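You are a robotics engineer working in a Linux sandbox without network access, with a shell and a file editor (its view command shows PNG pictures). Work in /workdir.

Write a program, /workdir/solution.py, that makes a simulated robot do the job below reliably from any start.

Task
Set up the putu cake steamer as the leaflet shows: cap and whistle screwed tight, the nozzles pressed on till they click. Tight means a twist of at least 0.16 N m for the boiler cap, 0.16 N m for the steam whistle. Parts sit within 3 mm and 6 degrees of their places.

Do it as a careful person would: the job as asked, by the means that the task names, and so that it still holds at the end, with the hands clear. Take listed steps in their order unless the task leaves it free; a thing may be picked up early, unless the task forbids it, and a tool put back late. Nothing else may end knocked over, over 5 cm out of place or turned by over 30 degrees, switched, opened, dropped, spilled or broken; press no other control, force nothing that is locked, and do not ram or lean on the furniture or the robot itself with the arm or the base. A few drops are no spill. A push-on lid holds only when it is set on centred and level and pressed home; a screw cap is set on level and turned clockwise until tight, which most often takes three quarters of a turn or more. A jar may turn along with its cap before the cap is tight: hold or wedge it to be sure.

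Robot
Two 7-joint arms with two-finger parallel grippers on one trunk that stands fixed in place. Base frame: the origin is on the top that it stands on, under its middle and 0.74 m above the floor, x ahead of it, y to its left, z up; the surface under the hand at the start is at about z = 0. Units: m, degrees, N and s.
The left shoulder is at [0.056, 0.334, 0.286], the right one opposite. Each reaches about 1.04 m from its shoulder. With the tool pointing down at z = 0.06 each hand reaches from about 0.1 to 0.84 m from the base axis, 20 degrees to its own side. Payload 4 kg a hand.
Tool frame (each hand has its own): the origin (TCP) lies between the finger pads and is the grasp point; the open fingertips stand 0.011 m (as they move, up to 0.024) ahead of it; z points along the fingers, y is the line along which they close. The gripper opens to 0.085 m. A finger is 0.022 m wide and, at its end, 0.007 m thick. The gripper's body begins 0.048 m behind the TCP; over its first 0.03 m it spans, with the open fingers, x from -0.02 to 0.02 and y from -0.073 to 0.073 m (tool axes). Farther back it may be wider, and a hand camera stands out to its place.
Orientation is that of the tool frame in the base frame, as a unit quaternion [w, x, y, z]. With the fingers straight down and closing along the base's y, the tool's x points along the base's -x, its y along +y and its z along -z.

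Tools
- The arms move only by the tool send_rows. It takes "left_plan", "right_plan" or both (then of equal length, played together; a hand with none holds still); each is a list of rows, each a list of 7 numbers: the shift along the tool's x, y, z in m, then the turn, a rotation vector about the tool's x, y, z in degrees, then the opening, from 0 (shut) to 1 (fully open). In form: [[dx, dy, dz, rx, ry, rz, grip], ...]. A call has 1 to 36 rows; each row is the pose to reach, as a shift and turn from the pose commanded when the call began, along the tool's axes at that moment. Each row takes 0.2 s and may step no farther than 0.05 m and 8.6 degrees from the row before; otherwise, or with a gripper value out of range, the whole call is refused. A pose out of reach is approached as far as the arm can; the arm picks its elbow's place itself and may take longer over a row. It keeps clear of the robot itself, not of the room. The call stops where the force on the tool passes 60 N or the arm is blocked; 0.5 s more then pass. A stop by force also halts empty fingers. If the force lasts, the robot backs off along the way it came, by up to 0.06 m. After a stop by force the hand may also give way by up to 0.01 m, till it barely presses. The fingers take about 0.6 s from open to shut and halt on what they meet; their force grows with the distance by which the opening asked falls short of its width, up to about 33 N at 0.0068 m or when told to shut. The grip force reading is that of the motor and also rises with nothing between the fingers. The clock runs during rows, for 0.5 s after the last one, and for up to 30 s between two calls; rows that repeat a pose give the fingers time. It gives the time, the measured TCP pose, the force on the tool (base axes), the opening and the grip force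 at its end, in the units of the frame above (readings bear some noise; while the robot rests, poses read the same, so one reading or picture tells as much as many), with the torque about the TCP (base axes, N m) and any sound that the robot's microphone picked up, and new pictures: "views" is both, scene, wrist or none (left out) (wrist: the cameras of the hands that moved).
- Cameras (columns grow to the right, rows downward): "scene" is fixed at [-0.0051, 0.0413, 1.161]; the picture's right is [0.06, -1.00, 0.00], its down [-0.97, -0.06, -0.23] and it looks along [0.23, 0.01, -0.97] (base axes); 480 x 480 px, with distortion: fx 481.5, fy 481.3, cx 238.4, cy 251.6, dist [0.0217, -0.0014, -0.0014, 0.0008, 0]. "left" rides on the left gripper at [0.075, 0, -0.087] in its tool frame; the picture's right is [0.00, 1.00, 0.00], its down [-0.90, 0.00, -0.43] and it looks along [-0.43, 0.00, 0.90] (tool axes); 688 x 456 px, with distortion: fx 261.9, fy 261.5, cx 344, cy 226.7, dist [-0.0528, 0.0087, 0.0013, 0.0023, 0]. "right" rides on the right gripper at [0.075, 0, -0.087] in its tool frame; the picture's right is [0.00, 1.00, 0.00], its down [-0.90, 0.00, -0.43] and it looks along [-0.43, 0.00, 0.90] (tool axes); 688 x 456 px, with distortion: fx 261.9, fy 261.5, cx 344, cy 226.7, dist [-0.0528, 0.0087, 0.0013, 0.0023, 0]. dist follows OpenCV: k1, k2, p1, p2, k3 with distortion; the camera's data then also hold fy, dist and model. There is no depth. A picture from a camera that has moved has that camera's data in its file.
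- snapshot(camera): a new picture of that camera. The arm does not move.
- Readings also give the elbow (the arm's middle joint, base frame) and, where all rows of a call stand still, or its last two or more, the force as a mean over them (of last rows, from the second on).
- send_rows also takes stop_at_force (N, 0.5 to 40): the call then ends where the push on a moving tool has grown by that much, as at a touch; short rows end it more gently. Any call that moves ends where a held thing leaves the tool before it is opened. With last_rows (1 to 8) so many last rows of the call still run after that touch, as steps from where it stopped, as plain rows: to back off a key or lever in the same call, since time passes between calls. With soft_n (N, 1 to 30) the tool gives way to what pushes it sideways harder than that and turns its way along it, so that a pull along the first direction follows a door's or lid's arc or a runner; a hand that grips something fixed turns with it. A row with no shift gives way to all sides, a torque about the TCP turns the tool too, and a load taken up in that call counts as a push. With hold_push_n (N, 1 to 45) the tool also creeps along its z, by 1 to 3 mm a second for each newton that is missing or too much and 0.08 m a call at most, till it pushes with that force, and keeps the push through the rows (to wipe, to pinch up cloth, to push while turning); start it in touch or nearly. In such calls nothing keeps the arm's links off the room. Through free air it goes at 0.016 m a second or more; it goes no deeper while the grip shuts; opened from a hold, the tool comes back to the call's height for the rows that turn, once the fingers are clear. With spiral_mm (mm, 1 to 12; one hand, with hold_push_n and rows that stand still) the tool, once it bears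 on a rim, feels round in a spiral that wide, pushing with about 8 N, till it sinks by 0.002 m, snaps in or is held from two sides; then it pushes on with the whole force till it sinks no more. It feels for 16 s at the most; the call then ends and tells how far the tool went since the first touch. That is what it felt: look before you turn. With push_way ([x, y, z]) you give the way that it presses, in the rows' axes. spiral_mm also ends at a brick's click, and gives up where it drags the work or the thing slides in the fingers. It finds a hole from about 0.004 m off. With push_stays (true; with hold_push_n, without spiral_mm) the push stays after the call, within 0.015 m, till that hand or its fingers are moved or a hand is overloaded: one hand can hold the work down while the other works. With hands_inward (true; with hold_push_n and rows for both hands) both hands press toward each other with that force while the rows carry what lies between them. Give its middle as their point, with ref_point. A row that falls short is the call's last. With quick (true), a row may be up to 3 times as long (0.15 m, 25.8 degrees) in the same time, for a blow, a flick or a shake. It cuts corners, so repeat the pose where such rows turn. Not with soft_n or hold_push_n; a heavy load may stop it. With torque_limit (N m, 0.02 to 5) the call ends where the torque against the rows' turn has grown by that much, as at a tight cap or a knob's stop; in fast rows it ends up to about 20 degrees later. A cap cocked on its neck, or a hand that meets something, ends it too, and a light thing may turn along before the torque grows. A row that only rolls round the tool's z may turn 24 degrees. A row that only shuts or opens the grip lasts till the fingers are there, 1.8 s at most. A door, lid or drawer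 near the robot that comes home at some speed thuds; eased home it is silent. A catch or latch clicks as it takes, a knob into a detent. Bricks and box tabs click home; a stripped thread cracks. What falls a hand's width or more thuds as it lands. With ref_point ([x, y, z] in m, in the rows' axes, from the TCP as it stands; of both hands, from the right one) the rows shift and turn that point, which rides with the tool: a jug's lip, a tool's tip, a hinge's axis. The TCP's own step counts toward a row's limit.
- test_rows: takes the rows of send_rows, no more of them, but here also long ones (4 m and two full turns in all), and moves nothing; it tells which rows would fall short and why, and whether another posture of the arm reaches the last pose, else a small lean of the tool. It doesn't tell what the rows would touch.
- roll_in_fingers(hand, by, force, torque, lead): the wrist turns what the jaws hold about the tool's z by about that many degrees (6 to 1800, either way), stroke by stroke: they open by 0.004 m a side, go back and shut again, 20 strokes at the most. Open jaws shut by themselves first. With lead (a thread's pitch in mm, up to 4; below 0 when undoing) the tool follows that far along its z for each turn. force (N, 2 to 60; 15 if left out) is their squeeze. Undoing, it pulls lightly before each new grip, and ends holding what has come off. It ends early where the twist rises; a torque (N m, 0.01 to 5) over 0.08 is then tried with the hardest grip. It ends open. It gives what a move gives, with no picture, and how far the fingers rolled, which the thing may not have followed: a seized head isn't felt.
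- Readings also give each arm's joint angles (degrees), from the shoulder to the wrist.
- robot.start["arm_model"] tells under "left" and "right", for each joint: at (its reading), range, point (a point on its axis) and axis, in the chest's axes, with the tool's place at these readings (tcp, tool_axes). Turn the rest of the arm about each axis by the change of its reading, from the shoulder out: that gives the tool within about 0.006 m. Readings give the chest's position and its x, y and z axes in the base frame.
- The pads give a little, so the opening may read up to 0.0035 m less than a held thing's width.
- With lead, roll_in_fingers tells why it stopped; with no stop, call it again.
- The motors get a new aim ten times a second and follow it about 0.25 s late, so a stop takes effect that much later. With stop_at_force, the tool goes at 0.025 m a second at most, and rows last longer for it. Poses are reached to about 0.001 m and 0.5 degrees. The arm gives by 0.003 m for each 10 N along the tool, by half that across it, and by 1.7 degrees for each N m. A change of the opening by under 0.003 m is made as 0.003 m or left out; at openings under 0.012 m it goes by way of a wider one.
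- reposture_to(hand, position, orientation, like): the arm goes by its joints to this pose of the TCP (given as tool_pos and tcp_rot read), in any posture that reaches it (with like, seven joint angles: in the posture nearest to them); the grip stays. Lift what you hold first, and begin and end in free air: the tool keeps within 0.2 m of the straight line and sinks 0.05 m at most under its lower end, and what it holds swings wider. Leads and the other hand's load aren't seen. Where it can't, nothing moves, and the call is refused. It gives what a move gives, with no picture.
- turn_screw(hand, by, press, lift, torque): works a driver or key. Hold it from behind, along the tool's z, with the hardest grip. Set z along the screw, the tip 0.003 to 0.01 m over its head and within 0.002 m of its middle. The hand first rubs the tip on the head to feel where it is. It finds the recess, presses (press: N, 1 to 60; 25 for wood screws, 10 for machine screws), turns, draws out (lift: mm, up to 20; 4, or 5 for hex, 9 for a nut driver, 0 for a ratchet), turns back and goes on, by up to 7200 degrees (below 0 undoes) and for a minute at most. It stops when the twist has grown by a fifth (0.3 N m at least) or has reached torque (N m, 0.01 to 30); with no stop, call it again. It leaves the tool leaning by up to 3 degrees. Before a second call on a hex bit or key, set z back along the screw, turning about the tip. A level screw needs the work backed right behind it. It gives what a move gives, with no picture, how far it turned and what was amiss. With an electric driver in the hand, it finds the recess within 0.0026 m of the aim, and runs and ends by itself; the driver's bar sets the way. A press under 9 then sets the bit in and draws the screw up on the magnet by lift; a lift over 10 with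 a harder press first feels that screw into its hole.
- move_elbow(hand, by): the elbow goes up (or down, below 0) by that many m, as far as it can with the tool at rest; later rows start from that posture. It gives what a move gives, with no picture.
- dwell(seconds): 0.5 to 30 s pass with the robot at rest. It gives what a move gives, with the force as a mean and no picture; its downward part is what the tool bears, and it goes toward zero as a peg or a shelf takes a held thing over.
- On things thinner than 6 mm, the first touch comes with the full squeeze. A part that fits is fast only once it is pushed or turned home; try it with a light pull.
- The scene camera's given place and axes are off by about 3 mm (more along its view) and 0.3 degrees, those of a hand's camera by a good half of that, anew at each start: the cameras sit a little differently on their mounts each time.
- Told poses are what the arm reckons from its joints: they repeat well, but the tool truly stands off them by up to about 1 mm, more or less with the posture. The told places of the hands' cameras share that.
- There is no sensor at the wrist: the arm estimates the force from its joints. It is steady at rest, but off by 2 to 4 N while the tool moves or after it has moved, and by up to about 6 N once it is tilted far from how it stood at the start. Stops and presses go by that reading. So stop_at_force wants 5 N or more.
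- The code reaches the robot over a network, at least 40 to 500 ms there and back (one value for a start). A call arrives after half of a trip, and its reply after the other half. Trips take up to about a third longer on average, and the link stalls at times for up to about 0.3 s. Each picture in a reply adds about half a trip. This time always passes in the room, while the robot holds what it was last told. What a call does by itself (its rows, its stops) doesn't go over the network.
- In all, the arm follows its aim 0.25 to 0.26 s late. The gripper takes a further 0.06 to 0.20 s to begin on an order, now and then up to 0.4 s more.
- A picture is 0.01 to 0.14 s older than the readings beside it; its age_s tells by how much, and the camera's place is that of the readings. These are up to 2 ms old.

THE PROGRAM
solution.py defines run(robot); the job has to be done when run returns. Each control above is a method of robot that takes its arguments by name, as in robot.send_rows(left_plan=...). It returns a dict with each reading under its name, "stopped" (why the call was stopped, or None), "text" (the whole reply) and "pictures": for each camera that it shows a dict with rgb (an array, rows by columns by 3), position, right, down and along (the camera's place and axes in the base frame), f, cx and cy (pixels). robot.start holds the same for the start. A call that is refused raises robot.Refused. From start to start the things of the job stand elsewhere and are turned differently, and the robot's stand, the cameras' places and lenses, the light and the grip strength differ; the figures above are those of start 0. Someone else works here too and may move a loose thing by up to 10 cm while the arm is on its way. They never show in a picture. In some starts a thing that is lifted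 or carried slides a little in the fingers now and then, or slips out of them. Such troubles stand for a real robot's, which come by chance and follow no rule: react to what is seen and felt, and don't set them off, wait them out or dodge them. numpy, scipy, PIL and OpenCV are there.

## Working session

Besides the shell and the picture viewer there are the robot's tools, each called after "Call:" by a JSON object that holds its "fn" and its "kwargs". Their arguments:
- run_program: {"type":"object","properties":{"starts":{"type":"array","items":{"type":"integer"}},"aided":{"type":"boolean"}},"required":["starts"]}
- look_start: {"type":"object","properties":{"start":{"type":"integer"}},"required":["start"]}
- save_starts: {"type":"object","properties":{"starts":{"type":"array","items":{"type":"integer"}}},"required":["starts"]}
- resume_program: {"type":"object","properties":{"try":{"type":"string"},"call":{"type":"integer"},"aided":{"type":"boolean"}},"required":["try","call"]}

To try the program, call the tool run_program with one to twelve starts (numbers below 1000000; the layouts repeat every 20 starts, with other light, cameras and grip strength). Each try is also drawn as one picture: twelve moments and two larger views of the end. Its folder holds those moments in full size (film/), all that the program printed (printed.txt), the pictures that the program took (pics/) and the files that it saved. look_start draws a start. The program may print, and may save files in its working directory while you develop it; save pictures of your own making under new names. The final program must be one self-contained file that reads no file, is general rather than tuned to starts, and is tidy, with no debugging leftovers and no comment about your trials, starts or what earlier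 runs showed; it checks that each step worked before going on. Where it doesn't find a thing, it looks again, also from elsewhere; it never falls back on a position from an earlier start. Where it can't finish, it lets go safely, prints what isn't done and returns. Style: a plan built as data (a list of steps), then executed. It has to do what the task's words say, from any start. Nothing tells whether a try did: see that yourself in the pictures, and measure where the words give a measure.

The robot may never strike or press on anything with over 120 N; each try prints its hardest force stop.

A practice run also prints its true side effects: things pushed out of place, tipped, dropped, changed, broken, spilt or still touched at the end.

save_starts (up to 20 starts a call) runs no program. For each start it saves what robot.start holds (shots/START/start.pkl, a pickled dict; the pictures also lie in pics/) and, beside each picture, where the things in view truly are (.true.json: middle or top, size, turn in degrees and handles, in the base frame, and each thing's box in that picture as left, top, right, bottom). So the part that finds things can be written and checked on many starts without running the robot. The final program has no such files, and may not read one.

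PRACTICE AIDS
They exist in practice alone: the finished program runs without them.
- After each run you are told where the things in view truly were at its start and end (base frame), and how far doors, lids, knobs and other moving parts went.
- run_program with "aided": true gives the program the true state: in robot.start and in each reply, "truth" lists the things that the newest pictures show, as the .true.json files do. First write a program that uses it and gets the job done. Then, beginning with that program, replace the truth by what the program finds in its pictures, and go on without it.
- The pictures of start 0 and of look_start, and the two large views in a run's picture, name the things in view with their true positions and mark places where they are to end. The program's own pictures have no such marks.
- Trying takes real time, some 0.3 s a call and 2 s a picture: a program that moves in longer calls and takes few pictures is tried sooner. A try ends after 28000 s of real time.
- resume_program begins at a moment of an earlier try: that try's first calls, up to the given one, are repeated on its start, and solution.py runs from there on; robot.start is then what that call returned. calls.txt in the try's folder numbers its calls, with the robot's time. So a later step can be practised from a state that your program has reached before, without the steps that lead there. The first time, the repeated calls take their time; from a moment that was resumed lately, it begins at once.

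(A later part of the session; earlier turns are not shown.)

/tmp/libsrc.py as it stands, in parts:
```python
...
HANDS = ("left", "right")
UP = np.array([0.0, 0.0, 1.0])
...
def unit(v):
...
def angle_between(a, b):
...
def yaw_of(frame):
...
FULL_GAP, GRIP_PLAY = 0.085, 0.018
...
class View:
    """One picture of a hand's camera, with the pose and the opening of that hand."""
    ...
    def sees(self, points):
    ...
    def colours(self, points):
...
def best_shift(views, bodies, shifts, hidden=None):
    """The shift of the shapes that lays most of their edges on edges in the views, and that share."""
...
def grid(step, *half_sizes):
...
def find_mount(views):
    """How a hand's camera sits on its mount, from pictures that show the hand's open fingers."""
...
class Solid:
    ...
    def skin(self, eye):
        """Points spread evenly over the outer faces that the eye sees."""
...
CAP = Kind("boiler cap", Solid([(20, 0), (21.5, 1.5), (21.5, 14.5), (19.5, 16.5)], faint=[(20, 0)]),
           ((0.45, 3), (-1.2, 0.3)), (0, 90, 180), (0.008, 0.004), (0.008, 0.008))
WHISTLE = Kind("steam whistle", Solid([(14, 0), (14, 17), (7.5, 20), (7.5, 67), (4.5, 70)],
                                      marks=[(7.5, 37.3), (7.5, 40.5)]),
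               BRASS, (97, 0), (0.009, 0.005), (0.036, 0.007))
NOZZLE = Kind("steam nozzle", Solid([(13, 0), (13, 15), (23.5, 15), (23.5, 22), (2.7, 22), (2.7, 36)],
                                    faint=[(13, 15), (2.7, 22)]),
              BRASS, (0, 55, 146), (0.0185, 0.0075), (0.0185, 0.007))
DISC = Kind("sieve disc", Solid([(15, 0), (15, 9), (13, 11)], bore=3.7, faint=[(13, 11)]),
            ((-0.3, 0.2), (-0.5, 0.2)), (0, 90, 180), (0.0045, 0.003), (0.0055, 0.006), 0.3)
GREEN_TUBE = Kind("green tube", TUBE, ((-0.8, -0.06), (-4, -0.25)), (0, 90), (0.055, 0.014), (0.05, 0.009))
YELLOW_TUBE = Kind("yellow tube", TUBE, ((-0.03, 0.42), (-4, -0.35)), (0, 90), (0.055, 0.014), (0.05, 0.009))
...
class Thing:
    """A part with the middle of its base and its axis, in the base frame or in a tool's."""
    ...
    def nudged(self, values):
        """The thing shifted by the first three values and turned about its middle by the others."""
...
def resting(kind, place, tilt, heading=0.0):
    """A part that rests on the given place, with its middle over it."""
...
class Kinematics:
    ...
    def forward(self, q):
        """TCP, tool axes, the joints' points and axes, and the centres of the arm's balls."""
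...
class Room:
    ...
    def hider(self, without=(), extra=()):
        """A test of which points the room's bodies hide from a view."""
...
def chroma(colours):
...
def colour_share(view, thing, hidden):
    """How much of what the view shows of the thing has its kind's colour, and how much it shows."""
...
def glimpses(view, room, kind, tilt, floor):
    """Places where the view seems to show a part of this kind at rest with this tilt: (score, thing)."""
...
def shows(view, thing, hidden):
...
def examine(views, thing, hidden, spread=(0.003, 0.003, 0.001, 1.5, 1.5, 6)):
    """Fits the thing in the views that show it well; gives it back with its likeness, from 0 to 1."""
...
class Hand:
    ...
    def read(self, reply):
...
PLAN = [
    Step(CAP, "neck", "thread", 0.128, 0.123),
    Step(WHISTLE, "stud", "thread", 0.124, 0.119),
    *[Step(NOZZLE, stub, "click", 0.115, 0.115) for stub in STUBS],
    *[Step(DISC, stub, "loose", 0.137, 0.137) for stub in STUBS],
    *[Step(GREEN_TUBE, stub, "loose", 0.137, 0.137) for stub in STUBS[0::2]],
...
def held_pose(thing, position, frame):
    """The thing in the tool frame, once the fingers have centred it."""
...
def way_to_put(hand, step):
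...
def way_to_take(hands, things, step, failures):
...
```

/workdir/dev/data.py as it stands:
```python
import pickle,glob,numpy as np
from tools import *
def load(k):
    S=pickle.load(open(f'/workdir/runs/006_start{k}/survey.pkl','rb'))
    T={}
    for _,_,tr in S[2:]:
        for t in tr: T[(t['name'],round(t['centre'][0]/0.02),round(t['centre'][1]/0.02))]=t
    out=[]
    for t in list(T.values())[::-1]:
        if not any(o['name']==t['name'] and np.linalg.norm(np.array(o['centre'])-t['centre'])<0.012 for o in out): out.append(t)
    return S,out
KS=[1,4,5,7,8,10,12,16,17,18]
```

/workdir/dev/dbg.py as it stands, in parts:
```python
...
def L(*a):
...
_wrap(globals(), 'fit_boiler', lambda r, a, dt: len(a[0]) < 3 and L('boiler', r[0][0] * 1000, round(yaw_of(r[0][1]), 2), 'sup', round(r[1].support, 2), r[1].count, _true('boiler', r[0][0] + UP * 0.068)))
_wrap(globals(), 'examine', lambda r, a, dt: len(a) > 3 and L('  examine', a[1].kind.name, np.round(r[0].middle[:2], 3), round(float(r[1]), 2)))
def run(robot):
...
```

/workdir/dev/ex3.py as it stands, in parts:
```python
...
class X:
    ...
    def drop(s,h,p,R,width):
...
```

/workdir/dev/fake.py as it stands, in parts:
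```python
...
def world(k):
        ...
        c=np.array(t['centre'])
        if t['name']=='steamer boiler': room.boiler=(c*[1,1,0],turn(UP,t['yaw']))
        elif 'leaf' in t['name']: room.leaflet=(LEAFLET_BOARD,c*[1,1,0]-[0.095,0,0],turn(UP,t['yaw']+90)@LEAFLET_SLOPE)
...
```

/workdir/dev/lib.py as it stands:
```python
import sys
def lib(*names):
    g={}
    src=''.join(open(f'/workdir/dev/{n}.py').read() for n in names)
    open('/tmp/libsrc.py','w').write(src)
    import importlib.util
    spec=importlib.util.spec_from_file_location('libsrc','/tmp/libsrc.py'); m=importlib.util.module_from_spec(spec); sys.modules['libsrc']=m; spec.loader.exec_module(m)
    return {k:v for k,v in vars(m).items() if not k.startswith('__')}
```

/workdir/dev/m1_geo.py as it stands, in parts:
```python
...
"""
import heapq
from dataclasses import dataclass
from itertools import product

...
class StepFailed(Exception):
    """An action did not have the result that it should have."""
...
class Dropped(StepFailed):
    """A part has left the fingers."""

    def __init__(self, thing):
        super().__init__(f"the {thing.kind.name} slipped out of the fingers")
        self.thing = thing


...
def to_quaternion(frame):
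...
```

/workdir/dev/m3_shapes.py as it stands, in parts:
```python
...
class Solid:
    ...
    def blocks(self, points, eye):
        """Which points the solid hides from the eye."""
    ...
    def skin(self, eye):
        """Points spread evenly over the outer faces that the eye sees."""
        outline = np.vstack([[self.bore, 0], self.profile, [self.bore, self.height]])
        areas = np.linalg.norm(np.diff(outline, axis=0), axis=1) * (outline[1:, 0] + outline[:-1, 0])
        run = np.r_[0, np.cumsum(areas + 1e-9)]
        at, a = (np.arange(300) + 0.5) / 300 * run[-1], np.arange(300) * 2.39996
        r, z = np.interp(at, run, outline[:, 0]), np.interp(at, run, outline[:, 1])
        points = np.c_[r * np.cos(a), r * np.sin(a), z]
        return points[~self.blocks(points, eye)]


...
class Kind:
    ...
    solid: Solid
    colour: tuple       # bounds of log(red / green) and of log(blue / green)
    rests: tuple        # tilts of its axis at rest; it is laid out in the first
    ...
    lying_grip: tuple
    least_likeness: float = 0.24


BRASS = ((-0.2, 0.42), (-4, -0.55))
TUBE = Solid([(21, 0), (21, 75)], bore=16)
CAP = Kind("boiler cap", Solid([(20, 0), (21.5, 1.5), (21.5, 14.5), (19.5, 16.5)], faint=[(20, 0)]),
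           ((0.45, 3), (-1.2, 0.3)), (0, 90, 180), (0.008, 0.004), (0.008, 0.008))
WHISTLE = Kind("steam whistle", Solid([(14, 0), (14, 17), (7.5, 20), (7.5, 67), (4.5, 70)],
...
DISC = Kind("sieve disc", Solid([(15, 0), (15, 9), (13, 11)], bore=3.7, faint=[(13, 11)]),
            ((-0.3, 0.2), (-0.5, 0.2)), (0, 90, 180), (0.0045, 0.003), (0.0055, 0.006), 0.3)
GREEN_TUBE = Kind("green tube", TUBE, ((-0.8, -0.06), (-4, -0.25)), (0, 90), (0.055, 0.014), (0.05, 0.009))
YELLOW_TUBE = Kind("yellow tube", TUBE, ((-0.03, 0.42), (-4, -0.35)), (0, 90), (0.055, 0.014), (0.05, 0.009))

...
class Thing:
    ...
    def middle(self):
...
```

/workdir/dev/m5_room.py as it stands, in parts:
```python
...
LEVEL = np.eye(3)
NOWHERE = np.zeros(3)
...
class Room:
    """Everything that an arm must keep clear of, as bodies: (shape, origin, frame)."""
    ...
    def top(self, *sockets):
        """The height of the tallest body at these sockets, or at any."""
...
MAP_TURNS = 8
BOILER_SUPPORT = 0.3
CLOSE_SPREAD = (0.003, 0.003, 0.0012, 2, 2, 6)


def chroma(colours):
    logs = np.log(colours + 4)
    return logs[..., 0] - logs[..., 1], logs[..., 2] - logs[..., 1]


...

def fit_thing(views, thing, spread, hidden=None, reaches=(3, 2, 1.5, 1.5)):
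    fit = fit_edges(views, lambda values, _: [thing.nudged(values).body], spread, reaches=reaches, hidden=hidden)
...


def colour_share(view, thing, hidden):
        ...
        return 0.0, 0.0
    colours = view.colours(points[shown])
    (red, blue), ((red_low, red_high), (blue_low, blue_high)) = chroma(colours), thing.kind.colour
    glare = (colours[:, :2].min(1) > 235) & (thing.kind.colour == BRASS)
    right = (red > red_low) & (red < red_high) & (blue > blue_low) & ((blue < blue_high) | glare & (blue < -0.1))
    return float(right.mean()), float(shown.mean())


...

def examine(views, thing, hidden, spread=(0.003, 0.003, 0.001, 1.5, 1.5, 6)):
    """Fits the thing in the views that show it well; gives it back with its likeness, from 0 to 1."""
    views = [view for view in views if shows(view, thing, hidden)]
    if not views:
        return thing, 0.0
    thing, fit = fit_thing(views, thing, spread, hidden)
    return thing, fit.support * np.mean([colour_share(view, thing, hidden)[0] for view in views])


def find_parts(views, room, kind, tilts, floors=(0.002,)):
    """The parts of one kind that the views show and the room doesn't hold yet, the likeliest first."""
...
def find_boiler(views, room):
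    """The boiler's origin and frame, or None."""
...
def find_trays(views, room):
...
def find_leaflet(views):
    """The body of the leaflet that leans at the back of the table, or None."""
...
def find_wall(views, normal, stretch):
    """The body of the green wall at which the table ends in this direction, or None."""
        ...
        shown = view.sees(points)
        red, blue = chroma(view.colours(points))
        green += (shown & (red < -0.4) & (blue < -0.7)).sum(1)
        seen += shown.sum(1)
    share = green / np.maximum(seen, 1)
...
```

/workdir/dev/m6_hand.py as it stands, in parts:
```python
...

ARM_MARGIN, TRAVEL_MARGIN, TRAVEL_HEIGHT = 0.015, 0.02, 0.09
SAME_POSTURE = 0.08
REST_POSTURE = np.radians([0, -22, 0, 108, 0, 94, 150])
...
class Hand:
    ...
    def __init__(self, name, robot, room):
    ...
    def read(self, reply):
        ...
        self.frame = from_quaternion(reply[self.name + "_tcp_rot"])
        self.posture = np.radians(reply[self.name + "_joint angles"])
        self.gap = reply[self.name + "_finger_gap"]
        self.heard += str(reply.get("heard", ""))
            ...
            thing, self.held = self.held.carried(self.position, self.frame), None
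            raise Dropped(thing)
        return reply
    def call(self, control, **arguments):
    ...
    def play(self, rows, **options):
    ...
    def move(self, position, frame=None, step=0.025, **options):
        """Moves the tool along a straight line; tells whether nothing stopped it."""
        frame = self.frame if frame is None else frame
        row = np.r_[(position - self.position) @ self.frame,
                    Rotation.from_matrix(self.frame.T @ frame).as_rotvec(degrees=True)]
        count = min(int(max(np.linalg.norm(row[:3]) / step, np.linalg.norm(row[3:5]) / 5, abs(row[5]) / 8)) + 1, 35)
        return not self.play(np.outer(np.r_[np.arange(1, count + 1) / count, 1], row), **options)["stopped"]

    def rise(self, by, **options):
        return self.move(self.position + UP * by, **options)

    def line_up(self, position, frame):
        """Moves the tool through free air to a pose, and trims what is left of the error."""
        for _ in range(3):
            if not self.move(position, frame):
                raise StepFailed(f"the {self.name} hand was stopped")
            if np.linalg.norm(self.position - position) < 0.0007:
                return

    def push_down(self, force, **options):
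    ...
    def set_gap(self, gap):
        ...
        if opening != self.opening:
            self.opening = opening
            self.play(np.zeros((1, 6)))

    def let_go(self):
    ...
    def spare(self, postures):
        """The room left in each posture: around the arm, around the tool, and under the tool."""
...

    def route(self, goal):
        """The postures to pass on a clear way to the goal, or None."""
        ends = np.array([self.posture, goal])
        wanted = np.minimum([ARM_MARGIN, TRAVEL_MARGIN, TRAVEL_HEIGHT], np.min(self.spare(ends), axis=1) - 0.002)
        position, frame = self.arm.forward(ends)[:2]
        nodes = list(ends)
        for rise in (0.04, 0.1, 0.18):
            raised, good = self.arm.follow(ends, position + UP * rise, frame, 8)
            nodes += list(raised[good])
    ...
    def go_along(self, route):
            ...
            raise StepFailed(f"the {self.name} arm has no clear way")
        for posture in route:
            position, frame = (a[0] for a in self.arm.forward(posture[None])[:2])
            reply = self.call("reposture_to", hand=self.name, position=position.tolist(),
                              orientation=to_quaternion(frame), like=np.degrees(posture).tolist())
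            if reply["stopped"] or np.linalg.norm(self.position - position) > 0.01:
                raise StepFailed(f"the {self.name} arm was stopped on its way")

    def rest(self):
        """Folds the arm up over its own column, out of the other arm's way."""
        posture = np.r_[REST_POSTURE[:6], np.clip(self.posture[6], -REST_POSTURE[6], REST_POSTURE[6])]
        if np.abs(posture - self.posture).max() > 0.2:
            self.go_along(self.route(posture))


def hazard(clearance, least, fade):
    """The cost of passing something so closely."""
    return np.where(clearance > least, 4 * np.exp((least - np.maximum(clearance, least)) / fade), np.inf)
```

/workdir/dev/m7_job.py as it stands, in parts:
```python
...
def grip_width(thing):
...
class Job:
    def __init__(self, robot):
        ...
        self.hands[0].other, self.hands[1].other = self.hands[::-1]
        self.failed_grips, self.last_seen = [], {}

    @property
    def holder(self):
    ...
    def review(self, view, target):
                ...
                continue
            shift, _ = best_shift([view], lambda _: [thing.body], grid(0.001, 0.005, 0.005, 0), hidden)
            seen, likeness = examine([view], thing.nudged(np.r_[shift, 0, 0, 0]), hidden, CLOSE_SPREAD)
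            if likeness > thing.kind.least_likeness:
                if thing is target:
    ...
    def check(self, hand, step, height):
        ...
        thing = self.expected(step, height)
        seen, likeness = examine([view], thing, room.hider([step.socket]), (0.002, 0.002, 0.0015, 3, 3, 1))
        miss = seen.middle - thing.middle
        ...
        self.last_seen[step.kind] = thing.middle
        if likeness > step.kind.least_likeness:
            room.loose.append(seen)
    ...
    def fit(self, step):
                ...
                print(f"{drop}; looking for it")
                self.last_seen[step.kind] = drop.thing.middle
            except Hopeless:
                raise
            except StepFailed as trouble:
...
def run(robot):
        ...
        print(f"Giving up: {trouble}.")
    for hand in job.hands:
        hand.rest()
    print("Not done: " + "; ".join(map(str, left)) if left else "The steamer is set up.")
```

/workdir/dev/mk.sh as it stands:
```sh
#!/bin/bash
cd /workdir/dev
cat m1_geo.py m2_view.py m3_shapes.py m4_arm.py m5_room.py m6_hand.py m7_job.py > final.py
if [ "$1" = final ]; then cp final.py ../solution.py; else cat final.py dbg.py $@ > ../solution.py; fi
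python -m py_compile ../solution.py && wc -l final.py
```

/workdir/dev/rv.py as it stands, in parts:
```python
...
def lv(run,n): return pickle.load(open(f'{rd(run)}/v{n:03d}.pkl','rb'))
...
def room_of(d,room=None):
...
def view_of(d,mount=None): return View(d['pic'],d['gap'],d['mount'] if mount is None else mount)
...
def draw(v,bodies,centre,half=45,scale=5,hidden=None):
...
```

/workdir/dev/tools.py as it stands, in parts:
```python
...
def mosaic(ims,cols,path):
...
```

View /tmp/a.png

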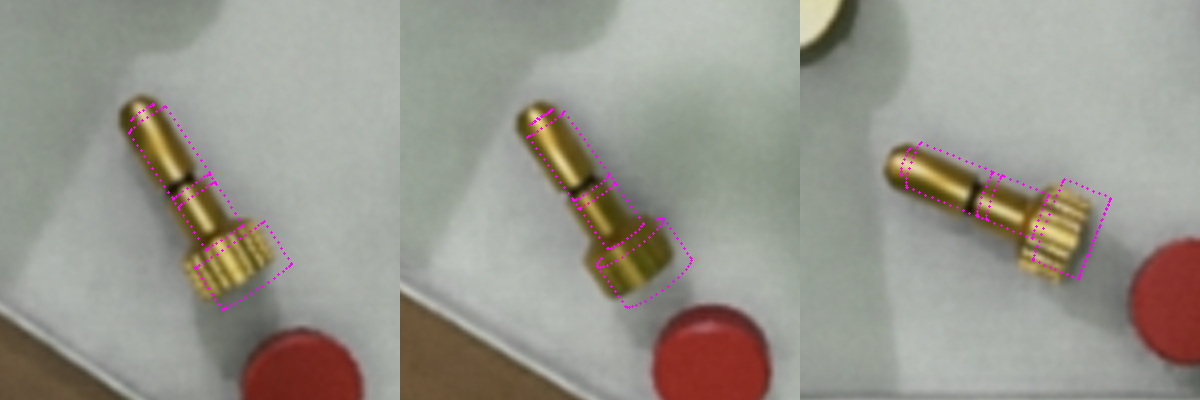

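```bash
cd /workdir/dev; cat > /tmp/a.py <<'E'
import sys; sys.path.insert(0,'/workdir/dev')
from rv import *
d=lv(15,14)
V=[view_of(lv(15,n),lv(15,6)['mount']) for n in (1,2)]+[View(start(0)['pictures']['left'],0.085,lv(15,6)['mount'])]
room=room_of(lv(15,6)); hid=room.hider()
t=Thing(WHISTLE,np.array([389.5, 339.3, 18.1])/1000,unit(np.array([-0.364, -0.927, -0.087])))
print([round(examine([v],t,hid)[1],2) for v in V],examine(V,t,hid)[1],[shows(v,t,hid) for v in V])
t2=examine(V,t,hid)[0]; print(t2.middle)
for v in V[:2]:
    g=max(glimpses(v,room,WHISTLE,97,0.002),key=lambda g:g[0])[1]
    a,l=examine(V,g,hid); print('plain',g.middle,g.axis,a.middle,l)
    t0=time.time()
    R=[]
    for hd in (-6,0,6):
        gg=g.nudged(np.array([0,0,0,0,0,hd])); s,sc=best_shift(V,lambda _:[gg.body],grid(0.001,0.005,0.005,0),hid); R.append((sc,gg.nudged(np.r_[s,0,0,0])))
    sc,gg=max(R,key=lambda r:r[0]); a,l=examine(V,gg,hid); print('pre',sc,gg.middle,a.middle,l,time.time()-t0)
v14=view_of(d)
mosaic([draw(v,[t2.body],t2.middle,50,4) for v in V]+[draw(v14,[t.body],t.middle,66,3)],4,'/tmp/a.png')
E
python /tmp/a.py
```

```text
[np.float64(0.2), np.float64(0.27), np.float64(0.13)] 0.20021167912610818 [True, True, True]
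[0.379 0.306 0.015]
plain [0.38  0.308 0.016] [-0.307 -0.944 -0.122] [0.379 0.306 0.015] 0.18738629801012074
pre 0.5655761978651422 [0.379 0.306 0.016] [0.379 0.306 0.015] 0.1894477376131241 0.19847941398620605
plain [0.38  0.31  0.016] [-0.496 -0.86  -0.122] [0.381 0.309 0.016] 0.11585598934555322
pre 0.565315170161606 [0.379 0.306 0.016] [0.379 0.306 0.015] 0.18944773761333386 0.20040249824523926
```

View /tmp/a.png

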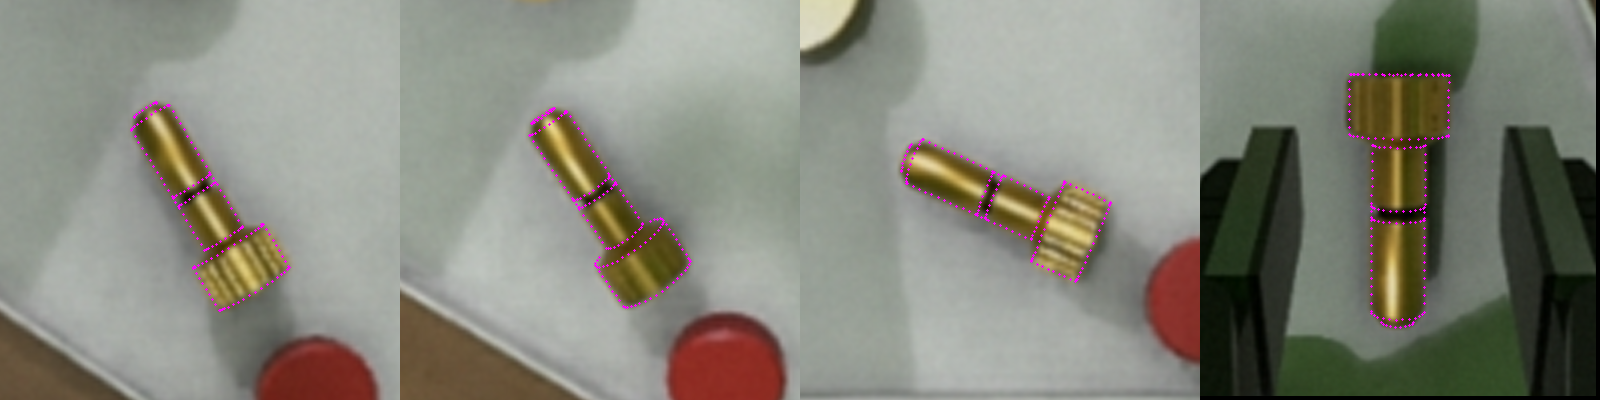

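```bash
cd /workdir/dev; cat > /tmp/a.py <<'E'
import sys; sys.path.insert(0,'/workdir/dev')
from rv import *
from data import *
def stats(v,t,hid):
    solid,o,f=t.body; p=o+solid.skin((v.eye-o)@f)@f.T; s=v.sees(p)&~hid(v,p); c=v.colours(p[s]); r,b=chroma(c)
    return np.percentile(r,[10,50,90]).round(2),np.percentile(b,[10,50,90]).round(2),round(colour_share(v,t,hid)[0],2)
V=[view_of(lv(15,n),lv(15,6)['mount']) for n in (1,2)]+[View(start(0)['pictures']['left'],0.085,lv(15,6)['mount']),view_of(lv(15,14))]
room=room_of(lv(15,6)); hid=room.hider()
t=Thing(WHISTLE,np.array([389.5, 339.3, 18.1])/1000,unit(np.array([-0.364, -0.927, -0.087]))); t=examine(V,t,hid)[0]
for v in V: print('whistle',*stats(v,t,hid))
for x in room.loose:
    if x.kind in (NOZZLE,CAP): print(x.kind.name,*stats(V[0],x,room.hider([x])))
# survey data
KINDS={'green':GREEN_TUBE,'yellow':YELLOW_TUBE,'cap':CAP,'nozzle':NOZZLE,'disc':DISC}
for k in KS:
    S,T=load(k); W=[View(p,0.085,np.zeros(6)) for h,p,_ in S]
    for h in HANDS: find_mount([v for v,s in zip(W,S) if s[0]==h])
    out={}
    for t in T:
        kind=[v for n,v in KINDS.items() if n in t['name']]
        if not kind or t['tilt']>3: continue
        x=resting(kind[0],[*t['centre'][:2],t['foot_top_z'][0]],0); no=lambda v,p: np.zeros(len(p),bool)
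        vs=[v for v in W[2:] if shows(v,x,no)]
        if vs:
            v=min(vs,key=lambda v:angle_between(v.eye-x.middle,UP)); x=examine([v],x,no)[0]; r,b,_=stats(v,x,no); out.setdefault(kind[0].name.split()[0 if 'tube' in t['name'] else 1],[]).append((r[1],b[1]))
    print(k,' '.join(f"{n}:r{np.min(a,0)[0]:.2f}..{np.max(a,0)[0]:.2f},b{np.min(a,0)[1]:.2f}..{np.max(a,0)[1]:.2f}" for n,a in sorted(out.items())))
E
python /tmp/a.py
```

```text
whistle [0.01 0.11 0.18] [-0.92 -0.51 -0.08] 0.43
whistle [0.   0.1  0.18] [-1.08 -0.6  -0.1 ] 0.53
whistle [0.01 0.11 0.19] [-0.97 -0.44 -0.06] 0.38
whistle [-0.08  0.08  0.21] [-1.13 -0.8  -0.28] 0.73
steam nozzle [0.07 0.19 0.21] [-0.95 -0.88 -0.31] 0.77
steam nozzle [0.01 0.02 0.06] [-0.48 -0.33 -0.12] 0.04
steam nozzle [-0.03  0.03  0.1 ] [-1.32 -1.17 -0.24] 0.73
steam nozzle [-0.12 -0.07  0.08] [-1.67 -1.46 -0.34] 0.78
boiler cap [0.27 0.8  1.08] [-0.3  -0.18 -0.04] 0.67
1 cap:r0.68..0.68,b-0.11..-0.11 disc:r0.00..0.06,b-0.15..-0.07 green:r-0.21..-0.16,b-0.89..-0.82 nozzle:r-0.05..0.21,b-1.71..-0.53 yellow:r0.15..0.19,b-0.65..-0.59
4 cap:r0.87..0.87,b-0.14..-0.14 disc:r0.00..0.05,b-0.10..-0.02 green:r-0.14..-0.13,b-0.43..-0.42 nozzle:r0.03..0.18,b-1.53..-0.38 yellow:r0.15..0.16,b-0.77..-0.63
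5 cap:r0.88..0.88,b-0.30..-0.30 disc:r-0.11..0.05,b-0.26..-0.04 green:r-0.23..-0.18,b-0.80..-0.75 nozzle:r-0.00..0.21,b-1.48..-0.15 yellow:r0.17..0.19,b-0.72..-0.54
7 cap:r0.87..0.87,b-0.21..-0.21 disc:r-0.02..0.02,b-0.12..-0.03 green:r-0.25..-0.21,b-0.95..-0.61 nozzle:r-0.12..0.13,b-1.65..-0.37 yellow:r0.10..0.16,b-0.70..-0.59
8 cap:r0.87..0.87,b-0.17..-0.17 disc:r-0.07..0.04,b-0.24..-0.06 green:r-0.21..-0.13,b-0.79..-0.46 nozzle:r0.10..0.25,b-1.19..-0.92 yellow:r0.15..0.19,b-0.98..-0.76
10 cap:r0.80..0.80,b-0.16..-0.16 disc:r-0.02..0.04,b-0.10..-0.02 green:r-0.23..-0.20,b-0.71..-0.51 nozzle:r-0.19..0.19,b-2.18..-0.89 yellow:r0.10..0.15,b-0.62..-0.50
12 cap:r0.89..0.89,b-0.43..-0.43 disc:r-0.01..0.06,b-0.16..-0.07 green:r-0.22..-0.20,b-0.88..-0.59 nozzle:r-0.09..0.20,b-1.99..-0.75 yellow:r0.08..0.20,b-0.94..-0.63
16 cap:r1.03..1.03,b-0.53..-0.53 disc:r-0.06..0.05,b-0.26..-0.06 green:r-0.22..-0.06,b-0.88..-0.45 nozzle:r0.01..0.26,b-1.31..-0.20 yellow:r0.13..0.19,b-0.96..-0.79
17 cap:r0.85..0.85,b-0.19..-0.19 disc:r-0.11..0.01,b-0.24..-0.05 green:r-0.23..-0.20,b-0.68..-0.57 nozzle:r0.04..0.20,b-1.15..-0.47 yellow:r0.05..0.11,b-0.92..-0.79
18 cap:r0.73..0.73,b-0.13..-0.13 disc:r-0.14..0.04,b-0.32..-0.01 green:r-0.21..-0.13,b-0.78..-0.45 nozzle:r-0.00..0.15,b-1.76..-0.11 yellow:r0.16..0.18,b-0.73..-0.62
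```

```bash
cd /workdir/dev; python - <<'E'
s=open('m3_shapes.py').read()
s=s.replace('''        """Points spread evenly over the outer faces that the eye sees."""
        outline = np.vstack([[self.bore, 0], self.profile, [self.bore, self.height]])
        areas = np.linalg.norm(np.diff(outline, axis=0), axis=1) * (outline[1:, 0] + outline[:-1, 0])
        run = np.r_[0, np.cumsum(areas + 1e-9)]
        at, a = (np.arange(300) + 0.5) / 300 * run[-1], np.arange(300) * 2.39996
        r, z = np.interp(at, run, outline[:, 0]), np.interp(at, run, outline[:, 1])
        points = np.c_[r * np.cos(a), r * np.sin(a), z]
        return points[~self.blocks(points, eye)]
''','''        """Points spread evenly over the outer faces that are turned to the eye."""
        outline = np.vstack([[self.bore, 0], self.profile, [self.bore, self.height]])
        sides = np.diff(outline, axis=0)
        run = np.r_[0, np.cumsum(np.linalg.norm(sides, axis=1) * (outline[1:, 0] + outline[:-1, 0]) + 1e-9)]
        at, a = (np.arange(400) + 0.5) / 400 * run[-1], np.arange(400) * 2.39996
        r, z = np.interp(at, run, outline[:, 0]), np.interp(at, run, outline[:, 1])
        dr, dz = unit(sides)[np.searchsorted(run, at) - 1].T
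        points, normals = np.c_[r * np.cos(a), r * np.sin(a), z], np.c_[dz * np.cos(a), dz * np.sin(a), -dr]
        points = points[(unit(eye - points) * normals).sum(1) > 0.45]
        return points[~self.blocks(points, eye)]
''')
s=s.replace("    colour: tuple       # bounds of log(red / green) and of log(blue / green)","    hues: tuple         # bounds of its hue (0 is yellow, 90 red); none for bare steel")
s=s.replace("BRASS = ((-0.2, 0.42), (-4, -0.55))","BRASS = (-12, 24)")
s=s.replace("((0.45, 3), (-1.2, 0.3))","(52, 110)").replace("((-0.3, 0.2), (-0.5, 0.2))","()").replace("((-0.8, -0.06), (-4, -0.25))","(-45, -3)").replace("((-0.03, 0.42), (-4, -0.35))","(0, 27)")
open('m3_shapes.py','w').write(s)
s=open('m5_room.py').read()
s=s.replace('''def chroma(colours):
    logs = np.log(colours + 4)
    return logs[..., 0] - logs[..., 1], logs[..., 2] - logs[..., 1]
''','''def hue_and_depth(colours):
    """The hue (0 is yellow, 90 red) and how far from grey each colour is, whatever its brightness."""
    red, green, blue = np.moveaxis(np.log(colours + 4), -1, 0)
    return np.degrees(np.arctan2(red - green, green - blue)), np.hypot(red - green, green - blue)
''')
s=s.replace('''    colours = view.colours(points[shown])
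    (red, blue), ((red_low, red_high), (blue_low, blue_high)) = chroma(colours), thing.kind.colour
    glare = (colours[:, :2].min(1) > 235) & (thing.kind.colour == BRASS)
    right = (red > red_low) & (red < red_high) & (blue > blue_low) & ((blue < blue_high) | glare & (blue < -0.1))
    return float(right.mean()), float(shown.mean())
''','''    (hue, depth), hues = hue_and_depth(view.colours(points[shown])), thing.kind.hues
    right = (depth - 0.1) / 0.22 * (hue > hues[0]) * (hue < hues[1]) if hues else (0.55 - depth) / 0.2
    return float(np.clip(right, 0, 1).mean()), float(shown.mean())
''')
s=s.replace('''        red, blue = chroma(view.colours(points))
        green += (shown & (red < -0.4) & (blue < -0.7)).sum(1)
''','''        hue, depth = hue_and_depth(view.colours(points))
        green += (shown & (hue < -12) & (hue > -60) & (depth > 0.8)).sum(1)
''')
s=s.replace('''def examine(views, thing, hidden, spread=(0.003, 0.003, 0.001, 1.5, 1.5, 6)):
    """Fits the thing in the views that show it well; gives it back with its likeness, from 0 to 1."""
    views = [view for view in views if shows(view, thing, hidden)]
    if not views:
        return thing, 0.0
    thing, fit = fit_thing(views, thing, spread, hidden)
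''','''def examine(views, thing, hidden, spread=(0.002, 0.002, 0.001, 1.5, 1.5, 4), search=0.005):
    """Fits the thing in the views that show it well; gives it back with its likeness, from 0 to 1."""
    views = [view for view in views if shows(view, thing, hidden)]
    if not views:
        return thing, 0.0
    guesses = []
    for heading in (0,) if thing.stands else (-6, 0, 6):
        turned = thing.nudged(np.r_[NOWHERE, UP * heading])
        shift, score = best_shift(views, lambda _: [turned.body], grid(0.001, search, search, 0), hidden)
        guesses.append((score, turned.nudged(np.r_[shift, NOWHERE])))
    thing, fit = fit_thing(views, max(guesses, key=lambda guess: guess[0])[1], spread, hidden)
''')
s=s.replace("def fit_thing(views, thing, spread, hidden=None, reaches=(3, 2, 1.5, 1.5)):","def fit_thing(views, thing, spread, hidden=None, reaches=(2.5, 2, 1.5)):")
open('m5_room.py','w').write(s)
s=open('m7_job.py').read()
s=s.replace('''            shift, _ = best_shift([view], lambda _: [thing.body], grid(0.001, 0.005, 0.005, 0), hidden)
            seen, likeness = examine([view], thing.nudged(np.r_[shift, 0, 0, 0]), hidden, CLOSE_SPREAD)
''','''            seen, likeness = examine([view], thing, hidden, CLOSE_SPREAD)
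''')
s=s.replace("(0.002, 0.002, 0.0015, 3, 3, 1))","(0.002, 0.002, 0.0015, 3, 3, 1), 0)")
open('m7_job.py','w').write(s)
E
./mk.sh; cat > t_find.py <<'E'
"""Finder test: likeness of true and false candidates in stored surveys."""
from rv import *
from data import load,KS
import sys,libsrc
def survey_views(key):
    if key.isdigit():
        S,T=load(int(key)); V=[View(p,0.085,np.zeros(6)) for h,p,_ in S]; H=[s[0] for s in S]
    else:
        D=[lv(key,n) for n in range(1,6)]; V=[view_of(d) for d in D]; H=[d['hand'] for d in D]; T=[]
        for d in D:
            for t in d['truth']:
                if not any(o['name']==t['name'] and np.linalg.norm(np.subtract(o['centre'],t['centre']))<0.012 for o in T): T.append(t)
    for h in HANDS: find_mount([v for v,s in zip(V,H) if s==h])
    return V,T
for key in sys.argv[1:]:
    V,T=survey_views(key); room=Room(); t0=time.process_time()
    room.leaflet=find_leaflet(V) or room.leaflet
    for name, normal, stretch in (("left", LEVEL[1], (0.05, 0.42)), ("back", LEVEL[0], (-0.4, 0.0))): room.walls[name]=find_wall(V,normal,stretch) or room.walls[name]
    room.boiler=find_boiler(V,room); room.trays=find_trays(V,room); tb=[t for t in T if t['name']=='steamer boiler'][0]
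    out=[f"{key} wall {room.walls['left'][0].middle[0]-.5:.3f} {room.walls['back'][0].middle[0]-.5:.3f} leaf {room.leaflet[1][0]:.3f} boil {np.linalg.norm(room.boiler[0][:2]-tb['centre'][:2])*1000:.1f} tr{len(room.trays)}"]
    for kind,n,word in ((GREEN_TUBE,2,'green'),(YELLOW_TUBE,2,'yellow'),(WHISTLE,1,'whistle'),(NOZZLE,4,'nozzle'),(CAP,1,'cap'),(DISC,4,'disc')):
        keep=kind.least_likeness; kind.least_likeness=0.05; P=find_parts(V,room,kind,kind.rests[:1]); kind.least_likeness=keep
        hid=room.hider(); tr=[]; fa=[0]
        for p in P[:n+3]:
            l=examine(V,p,hid,search=0)[1]; e=min([np.linalg.norm(p.middle[:2]-t['centre'][:2]) for t in T if word in t['name']]+[1])
            (tr.append((l,e,p)) if e<0.008 else fa.append(l))
        room.loose+=[p for l,e,p in tr if l>keep]
        out.append(f"{word[:3]}{len(tr)}:{min([t[0] for t in tr]+[1]):.2f}/{max(fa):.2f} e{max([t[1] for t in tr]+[0])*1000:.0f}")
    print(' '.join(out),f'{time.process_time()-t0:.0f}s',flush=True)
E
export OMP_NUM_THREADS=1; (python t_find.py 1 4 5 7 8 015 > /tmp/f1.txt 2>&1 & sleep 2; python t_find.py 10 12 16 17 18 > /tmp/f2.txt 2>&1; wait); cat /tmp/f1.txt /tmp/f2.txt
```

```text
1599 final.py
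1 wall 0.643 0.735 leaf 0.488 boil 0.1 tr2 gre2:0.65/0.10 e1 yel2:0.72/0.15 e1 whi1:0.42/0.23 e1 noz4:0.44/0.22 e1 cap1:0.61/0.00 e0 dis4:0.47/0.20 e1 25s
4 wall 0.593 0.735 leaf 0.504 boil 0.2 tr2 gre2:0.73/0.11 e2 yel2:0.79/0.11 e2 whi1:0.48/0.24 e1 noz4:0.62/0.08 e1 cap1:0.60/0.00 e1 dis4:0.52/0.18 e2 27s
5 wall 0.693 0.733 leaf 0.488 boil 0.4 tr2 gre2:0.72/0.06 e1 yel2:0.63/0.05 e1 whi1:0.57/0.28 e1 noz4:0.51/0.13 e1 cap1:0.70/0.00 e1 dis4:0.48/0.28 e2 26s
7 wall 0.643 0.685 leaf 0.464 boil 0.7 tr2 gre2:0.65/0.10 e1 yel2:0.64/0.15 e0 whi1:0.65/0.24 e2 noz4:0.58/0.09 e1 cap1:0.68/0.00 e1 dis4:0.48/0.22 e2 23s
8 wall 0.543 0.735 leaf 0.508 boil 1.9 tr2 gre2:0.73/0.13 e2 yel2:0.74/0.14 e1 whi1:0.43/0.17 e1 noz4:0.55/0.15 e1 cap1:0.66/0.00 e1 dis4:0.43/0.25 e1 28s
Traceback (most recent call last):
  File "/workdir/dev/t_find.py", line 16, in <module>
    V,T=survey_views(key); room=Room(); t0=time.process_time()
        ~~~~~~~~~~~~^^^^^
  File "/workdir/dev/t_find.py", line 7, in survey_views
    S,T=load(int(key)); V=[View(p,0.085,np.zeros(6)) for h,p,_ in S]; H=[s[0] for s in S]
        ~~~~^^^^^^^^^^
  File "/workdir/dev/data.py", line 4, in load
    S=pickle.load(open(f'/workdir/runs/006_start{k}/survey.pkl','rb'))
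                  ~~~~^^^^^^^^^^^^^^^^^^^^^^^^^^^^^^^^^^^^^^^^^^^^^^^
FileNotFoundError: [Errno 2] No such file or directory: '/workdir/runs/006_start15/survey.pkl'
10 wall 0.693 0.735 leaf 0.476 boil 1.2 tr2 gre2:0.70/0.07 e1 yel2:0.71/0.14 e1 whi1:0.41/0.20 e1 noz4:0.49/0.15 e2 cap1:0.64/0.00 e1 dis4:0.49/0.25 e2 25s
12 wall 0.691 0.733 leaf 0.508 boil 0.9 tr2 gre2:0.71/0.07 e2 yel2:0.79/0.18 e2 whi1:0.45/0.31 e1 noz4:0.60/0.11 e2 cap1:0.56/0.00 e1 dis4:0.43/0.19 e2 25s
16 wall 0.493 0.735 leaf 0.496 boil 0.5 tr2 gre2:0.76/0.00 e1 yel2:0.82/0.15 e1 whi1:0.49/0.12 e1 noz4:0.57/0.13 e1 cap1:0.58/0.00 e1 dis4:0.47/0.30 e2 28s
17 wall 0.545 0.683 leaf 0.432 boil 1.2 tr2 gre2:0.63/0.18 e1 yel2:0.67/0.14 e1 whi1:0.50/0.20 e0 noz4:0.59/0.16 e1 cap1:0.58/0.00 e1 dis4:0.41/0.25 e2 26s
18 wall 0.593 0.733 leaf 0.516 boil 0.3 tr2 gre2:0.68/0.07 e2 yel2:0.67/0.11 e2 whi1:0.55/0.23 e1 noz4:0.55/0.09 e0 cap1:0.68/0.00 e0 dis4:0.42/0.24 e2 28s
```

```bash
cd /workdir/dev; python - <<'E'
s=open('m3_shapes.py').read()
s=s.replace("    least_likeness: float = 0.24\n","").replace("(0.0055, 0.006), 0.3)","(0.0055, 0.006))")
open('m3_shapes.py','w').write(s)
s=open('m5_room.py').read()
s=s.replace("kind.least_likeness","LIKENESS").replace("BOILER_SUPPORT = 0.3\n","BOILER_SUPPORT, LIKENESS = 0.3, 0.33\n")
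open('m5_room.py','w').write(s)
s=open('m7_job.py').read()
s=s.replace("thing.kind.least_likeness","LIKENESS").replace("step.kind.least_likeness","LIKENESS")
s=s.replace("""        self.failed_grips, self.last_seen = [], {}
""","""        self.failed_grips, self.last_seen = [], {}
        self.target, self.socket_offset = None, NOWHERE
""")
s=s.replace("""                self.last_seen[step.kind] = drop.thing.middle
""","""                self.last_seen[step.kind] = drop.thing.middle
                drop.hand.withdraw(grip_width(drop.thing) + GRIP_PLAY)
""")
s=s.replace("""    for hand in job.hands:
        hand.rest()
""","""    for hand in job.hands:
        with suppress(StepFailed):
            hand.rest()
""")
open('m7_job.py','w').write(s)
s=open('m1_geo.py').read()
s=s.replace("import heapq\n","import heapq\nfrom contextlib import suppress\n")
s=s.replace("""    def __init__(self, thing):
        super().__init__(f"the {thing.kind.name} slipped out of the fingers")
        self.thing = thing
""","""    def __init__(self, hand, thing):
        super().__init__(f"the {thing.kind.name} slipped out of the fingers")
        self.hand, self.thing = hand, thing
""")
open('m1_geo.py','w').write(s)
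s=open('m6_hand.py').read()
s=s.replace("raise Dropped(thing)","raise Dropped(self, thing)")
s=s.replace("""        self.posture = np.radians(reply[self.name + "_joint angles"])
""","""        self.commanded = self.position, self.frame
        self.posture = np.radians(reply[self.name + "_joint angles"])
""")
s=s.replace("""        frame = self.frame if frame is None else frame
        row = np.r_[(position - self.position) @ self.frame,
                    Rotation.from_matrix(self.frame.T @ frame).as_rotvec(degrees=True)]
        count = min(int(max(np.linalg.norm(row[:3]) / step, np.linalg.norm(row[3:5]) / 5, abs(row[5]) / 8)) + 1, 35)
        return not self.play(np.outer(np.r_[np.arange(1, count + 1) / count, 1], row), **options)["stopped"]

    def rise(self, by, **options):
        return self.move(self.position + UP * by, **options)

    def line_up(self, position, frame):
        \"\"\"Moves the tool through free air to a pose, and trims what is left of the error.\"\"\"
        for _ in range(3):
            if not self.move(position, frame):
                raise StepFailed(f"the {self.name} hand was stopped")
            if np.linalg.norm(self.position - position) < 0.0007:
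                return
""","""        start, axes = self.commanded
        frame = axes if frame is None else frame
        row = np.r_[(position - start) @ axes, Rotation.from_matrix(axes.T @ frame).as_rotvec(degrees=True)]
        count = min(int(max(np.linalg.norm(row[:3]) / step, np.linalg.norm(row[3:5]) / 5, abs(row[5]) / 8)) + 1, 35)
        stopped = self.play(np.outer(np.r_[np.arange(1, count + 1) / count, 1], row), **options)["stopped"]
        if not stopped and self.is_at(position):
            self.commanded = position, frame
        return not stopped

    def is_at(self, position):
        return np.linalg.norm(self.position - position) < 0.0014

    def rise(self, by, **options):
        return self.move(self.commanded[0] + UP * by, **options)

    def line_up(self, position, frame):
        \"\"\"Moves the tool through free air to a pose, and trims what is left of the error.\"\"\"
        for _ in range(3):
            if not self.move(position, frame):
                raise StepFailed(f"the {self.name} hand was stopped")
            if self.is_at(position):
                return

    def withdraw(self, gap):
        \"\"\"Opens the empty fingers and lifts them off whatever is under them.\"\"\"
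        self.set_gap(gap)
        self.rise(np.clip(self.room.top() + 0.05 - self.position[2], 0.02, 0.1))
""")
s=s.replace("""            self.opening = opening
            self.play(np.zeros((1, 6)))
""","""            self.opening, commanded = opening, self.commanded
            self.play(np.zeros((1, 6)))
            self.commanded = commanded
""")
s=s.replace("""    def route(self, goal):
        \"\"\"The postures to pass on a clear way to the goal, or None.\"\"\"
        ends = np.array([self.posture, goal])
        wanted = np.minimum([ARM_MARGIN, TRAVEL_MARGIN, TRAVEL_HEIGHT], np.min(self.spare(ends), axis=1) - 0.002)
""","""    def route(self, goal):
        \"\"\"The postures to pass on a clear way to the goal, the roomier the better, or None.\"\"\"
        return next(filter(None, (self.route_with(goal, margins) for margins in TRAVEL_MARGINS)), None)

    def route_with(self, goal, margins):
        ends = np.array([self.posture, goal])
        wanted = np.minimum(margins[:3], np.min(self.spare(ends), axis=1) - margins[3])
""")
s=s.replace("ARM_MARGIN, TRAVEL_MARGIN, TRAVEL_HEIGHT = 0.015, 0.02, 0.09\n","""# Room wanted on a way through free air: around the arm, around the tool and under the tool;
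# and by how much it may fall short of the room at the way's ends.
TRAVEL_MARGINS = (0.04, 0.04, 0.12, 0.002), (0.015, 0.02, 0.09, 0.004), (0.01, 0.01, 0.08, 0.008)
""")
s=s.replace("""        for posture in route:
            position, frame = (a[0] for a in self.arm.forward(posture[None])[:2])
            reply = self.call("reposture_to", hand=self.name, position=position.tolist(),
                              orientation=to_quaternion(frame), like=np.degrees(posture).tolist())
            if reply["stopped"] or np.linalg.norm(self.position - position) > 0.01:
                raise StepFailed(f"the {self.name} arm was stopped on its way")
""","""        for posture in route:
            self.swing_to(posture)

    def swing_to(self, posture, halvings=3):
        \"\"\"Goes to a posture by the joints, in halves where the tool would stray too far for one call.\"\"\"
        positions, frames = self.arm.forward(np.linspace(self.posture, posture, 12))[:2]
        strays = np.linalg.norm(positions - np.linspace(positions[0], positions[-1], 12), axis=1).max() > 0.15
        sinks = positions[:, 2].min() < positions[[0, -1], 2].min() - 0.035
        if not (halvings and (strays or sinks)):
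            try:
                reply = self.read(self.robot.reposture_to(
                    hand=self.name, position=positions[-1].tolist(), orientation=to_quaternion(frames[-1]),
                    like=np.degrees(posture).tolist()))
            except self.robot.Refused as refusal:
                if not halvings:
                    raise StepFailed(f"the {self.name} arm refused to move: {refusal}") from refusal
            else:
                if reply["stopped"] or np.linalg.norm(self.position - positions[-1]) > 0.01:
                    raise StepFailed(f"the {self.name} arm was stopped on its way")
                self.commanded = positions[-1], frames[-1]
                return
        for goal in ((self.posture + posture) / 2, posture):
            self.swing_to(goal, halvings - 1)
""")
open('m6_hand.py','w').write(s)
s=open('t_find.py').read()
s=s.replace("keep=kind.least_likeness; kind.least_likeness=0.05;","keep=libsrc.LIKENESS; libsrc.LIKENESS=0.05;").replace("kind.least_likeness=keep","libsrc.LIKENESS=keep").replace("if key.isdigit():","if key.isdigit() and len(key)<3:")
open('t_find.py','w').write(s)
s=open('dbg.py').read()
s=s.replace("len(a) > 3 and L('  examine'","len(a) > 3 and L('  examine'")
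open('dbg.py','w').write(s)
E
./mk.sh; export OMP_NUM_THREADS=1; python fake.py 4 5 6 14 18 | cut -c1-90 & python t_find.py 015; wait
```

```text
1637 final.py
015 wall 0.639 0.733 leaf 0.504 boil 0.6 tr2 gre2:0.73/0.09 e1 yel2:0.76/0.11 e1 whi1:0.50/0.15 e1 noz4:0.52/0.18 e2 cap1:0.68/0.00 e1 dis4:0.45/0.24 e2 19s
4 14s  cap:l2/12 turn:r1 stle:l6/-32>65!R2 turn:r1 zzle:l2/0 zzle:l3/-14 zzle:l3/-28 zzle:
5 15s  cap:l2/0 turn:l1 stle:l5/56>-41!R1!R2 turn:l1 zzle:l2/12 zzle:l3/-28 zzle:l2/-14 zz
6 13s  cap:l3/-14 turn:r1 stle:l6/-32>65!R2 turn:r1 zzle:l2/0 zzle:l3/-28 zzle:l2/-14 zzle
14 15s  cap:l3/-14 turn:l1 stle:r7/-16>81 turn:l2 zzle:l3/-14 zzle:l3/-14 zzle:l2/0 zzle:l
18 14s  cap:l2/12 turn:l1 stle:l6/-32>65 turn:r1 zzle:l3/-14 zzle:l2/0 zzle:l3/-28 zzle:l3
```

```bash
cd /workdir/dev; cat > /tmp/a.py <<'E'
import sys; sys.path.insert(0,'/workdir/dev')
from fake import *
for k in (4,5,6):
    job=world(k); room=job.room; step=PLAN[1]
    room.loose=[t for t in room.loose if t.kind is not CAP]; room.stacks['neck'].append((CAP,.123))
    things=[t for t in room.loose if t.kind is step.kind]
    w=way_to_take(job.hands,things,step,[]); h=w.hand; h.gap=grip_width(w.thing)+GRIP_PLAY
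    print(k,things[0].middle,np.degrees(w.posture).round(),np.array(h.spare(w.posture[None])).T, h.route(w.posture) is not None)
    h.posture=w.posture; h.frame=w.frame; room.loose.remove(w.thing); h.held=held_pose(w.thing,w.position,w.frame); h.gap=grip_width(w.thing)
    p=way_to_put(h,step); print('  ',np.degrees(p.posture).round(),np.array(h.spare(np.array([h.posture,p.posture]))).T, h.route(p.posture) is not None)
job=world(3); room=job.room; print(room.boiler[0],yaw_of(room.boiler[1]),room.leaflet[1],[(t.kind.name,t.middle[:2],t.axis) for t in room.loose if t.middle[1]>0],[t[0] for t in room.trays])
E
python /tmp/a.py
```

```text
4 [0.419 0.319 0.016] [-21.  26.   7. 125. -51.  47. -41.] [[0.064 0.076 0.104]] True
   [ 11.  34.   5. 125. 115. -75. -20.] [[0.064 0.104 0.093]
 [0.187 0.038 0.16 ]] False
5 [0.364 0.507 0.019] [  32.   40.   20.  134. -115.  -47.   15.] [[0.145 0.076 0.108]] True
   [ 27.  15.   0. 124. -43.  65. -42.] [[0.145 0.113 0.096]
 [0.173 0.031 0.16 ]] False
6 [0.317 0.234 0.016] [  1.  30.   2. 115. -21.  64. -21.] [[0.134 0.076 0.104]] True
   [ 15.  36.   4. 118. 111. -75. -26.] [[0.134 0.083 0.093]
 [0.121 0.037 0.16 ]] False
[ 0.339 -0.012  0.   ] -95.0 [0.525 0.243 0.   ] [('boiler cap', array([0.409, 0.431]), array([0., 0., 1.])), ('steam whistle', array([0.401, 0.179]), array([-0.954, -0.274, -0.122])), ('steam nozzle', array([0.236, 0.4  ]), array([0., 0., 1.])), ('steam nozzle', array([0.309, 0.303]), array([0., 0., 1.])), ('steam nozzle', array([0.241, 0.266]), array([0., 0., 1.])), ('steam nozzle', array([0.406, 0.297]), array([0., 0., 1.]))] [array([0.314, 0.302, 0.   ])]
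```

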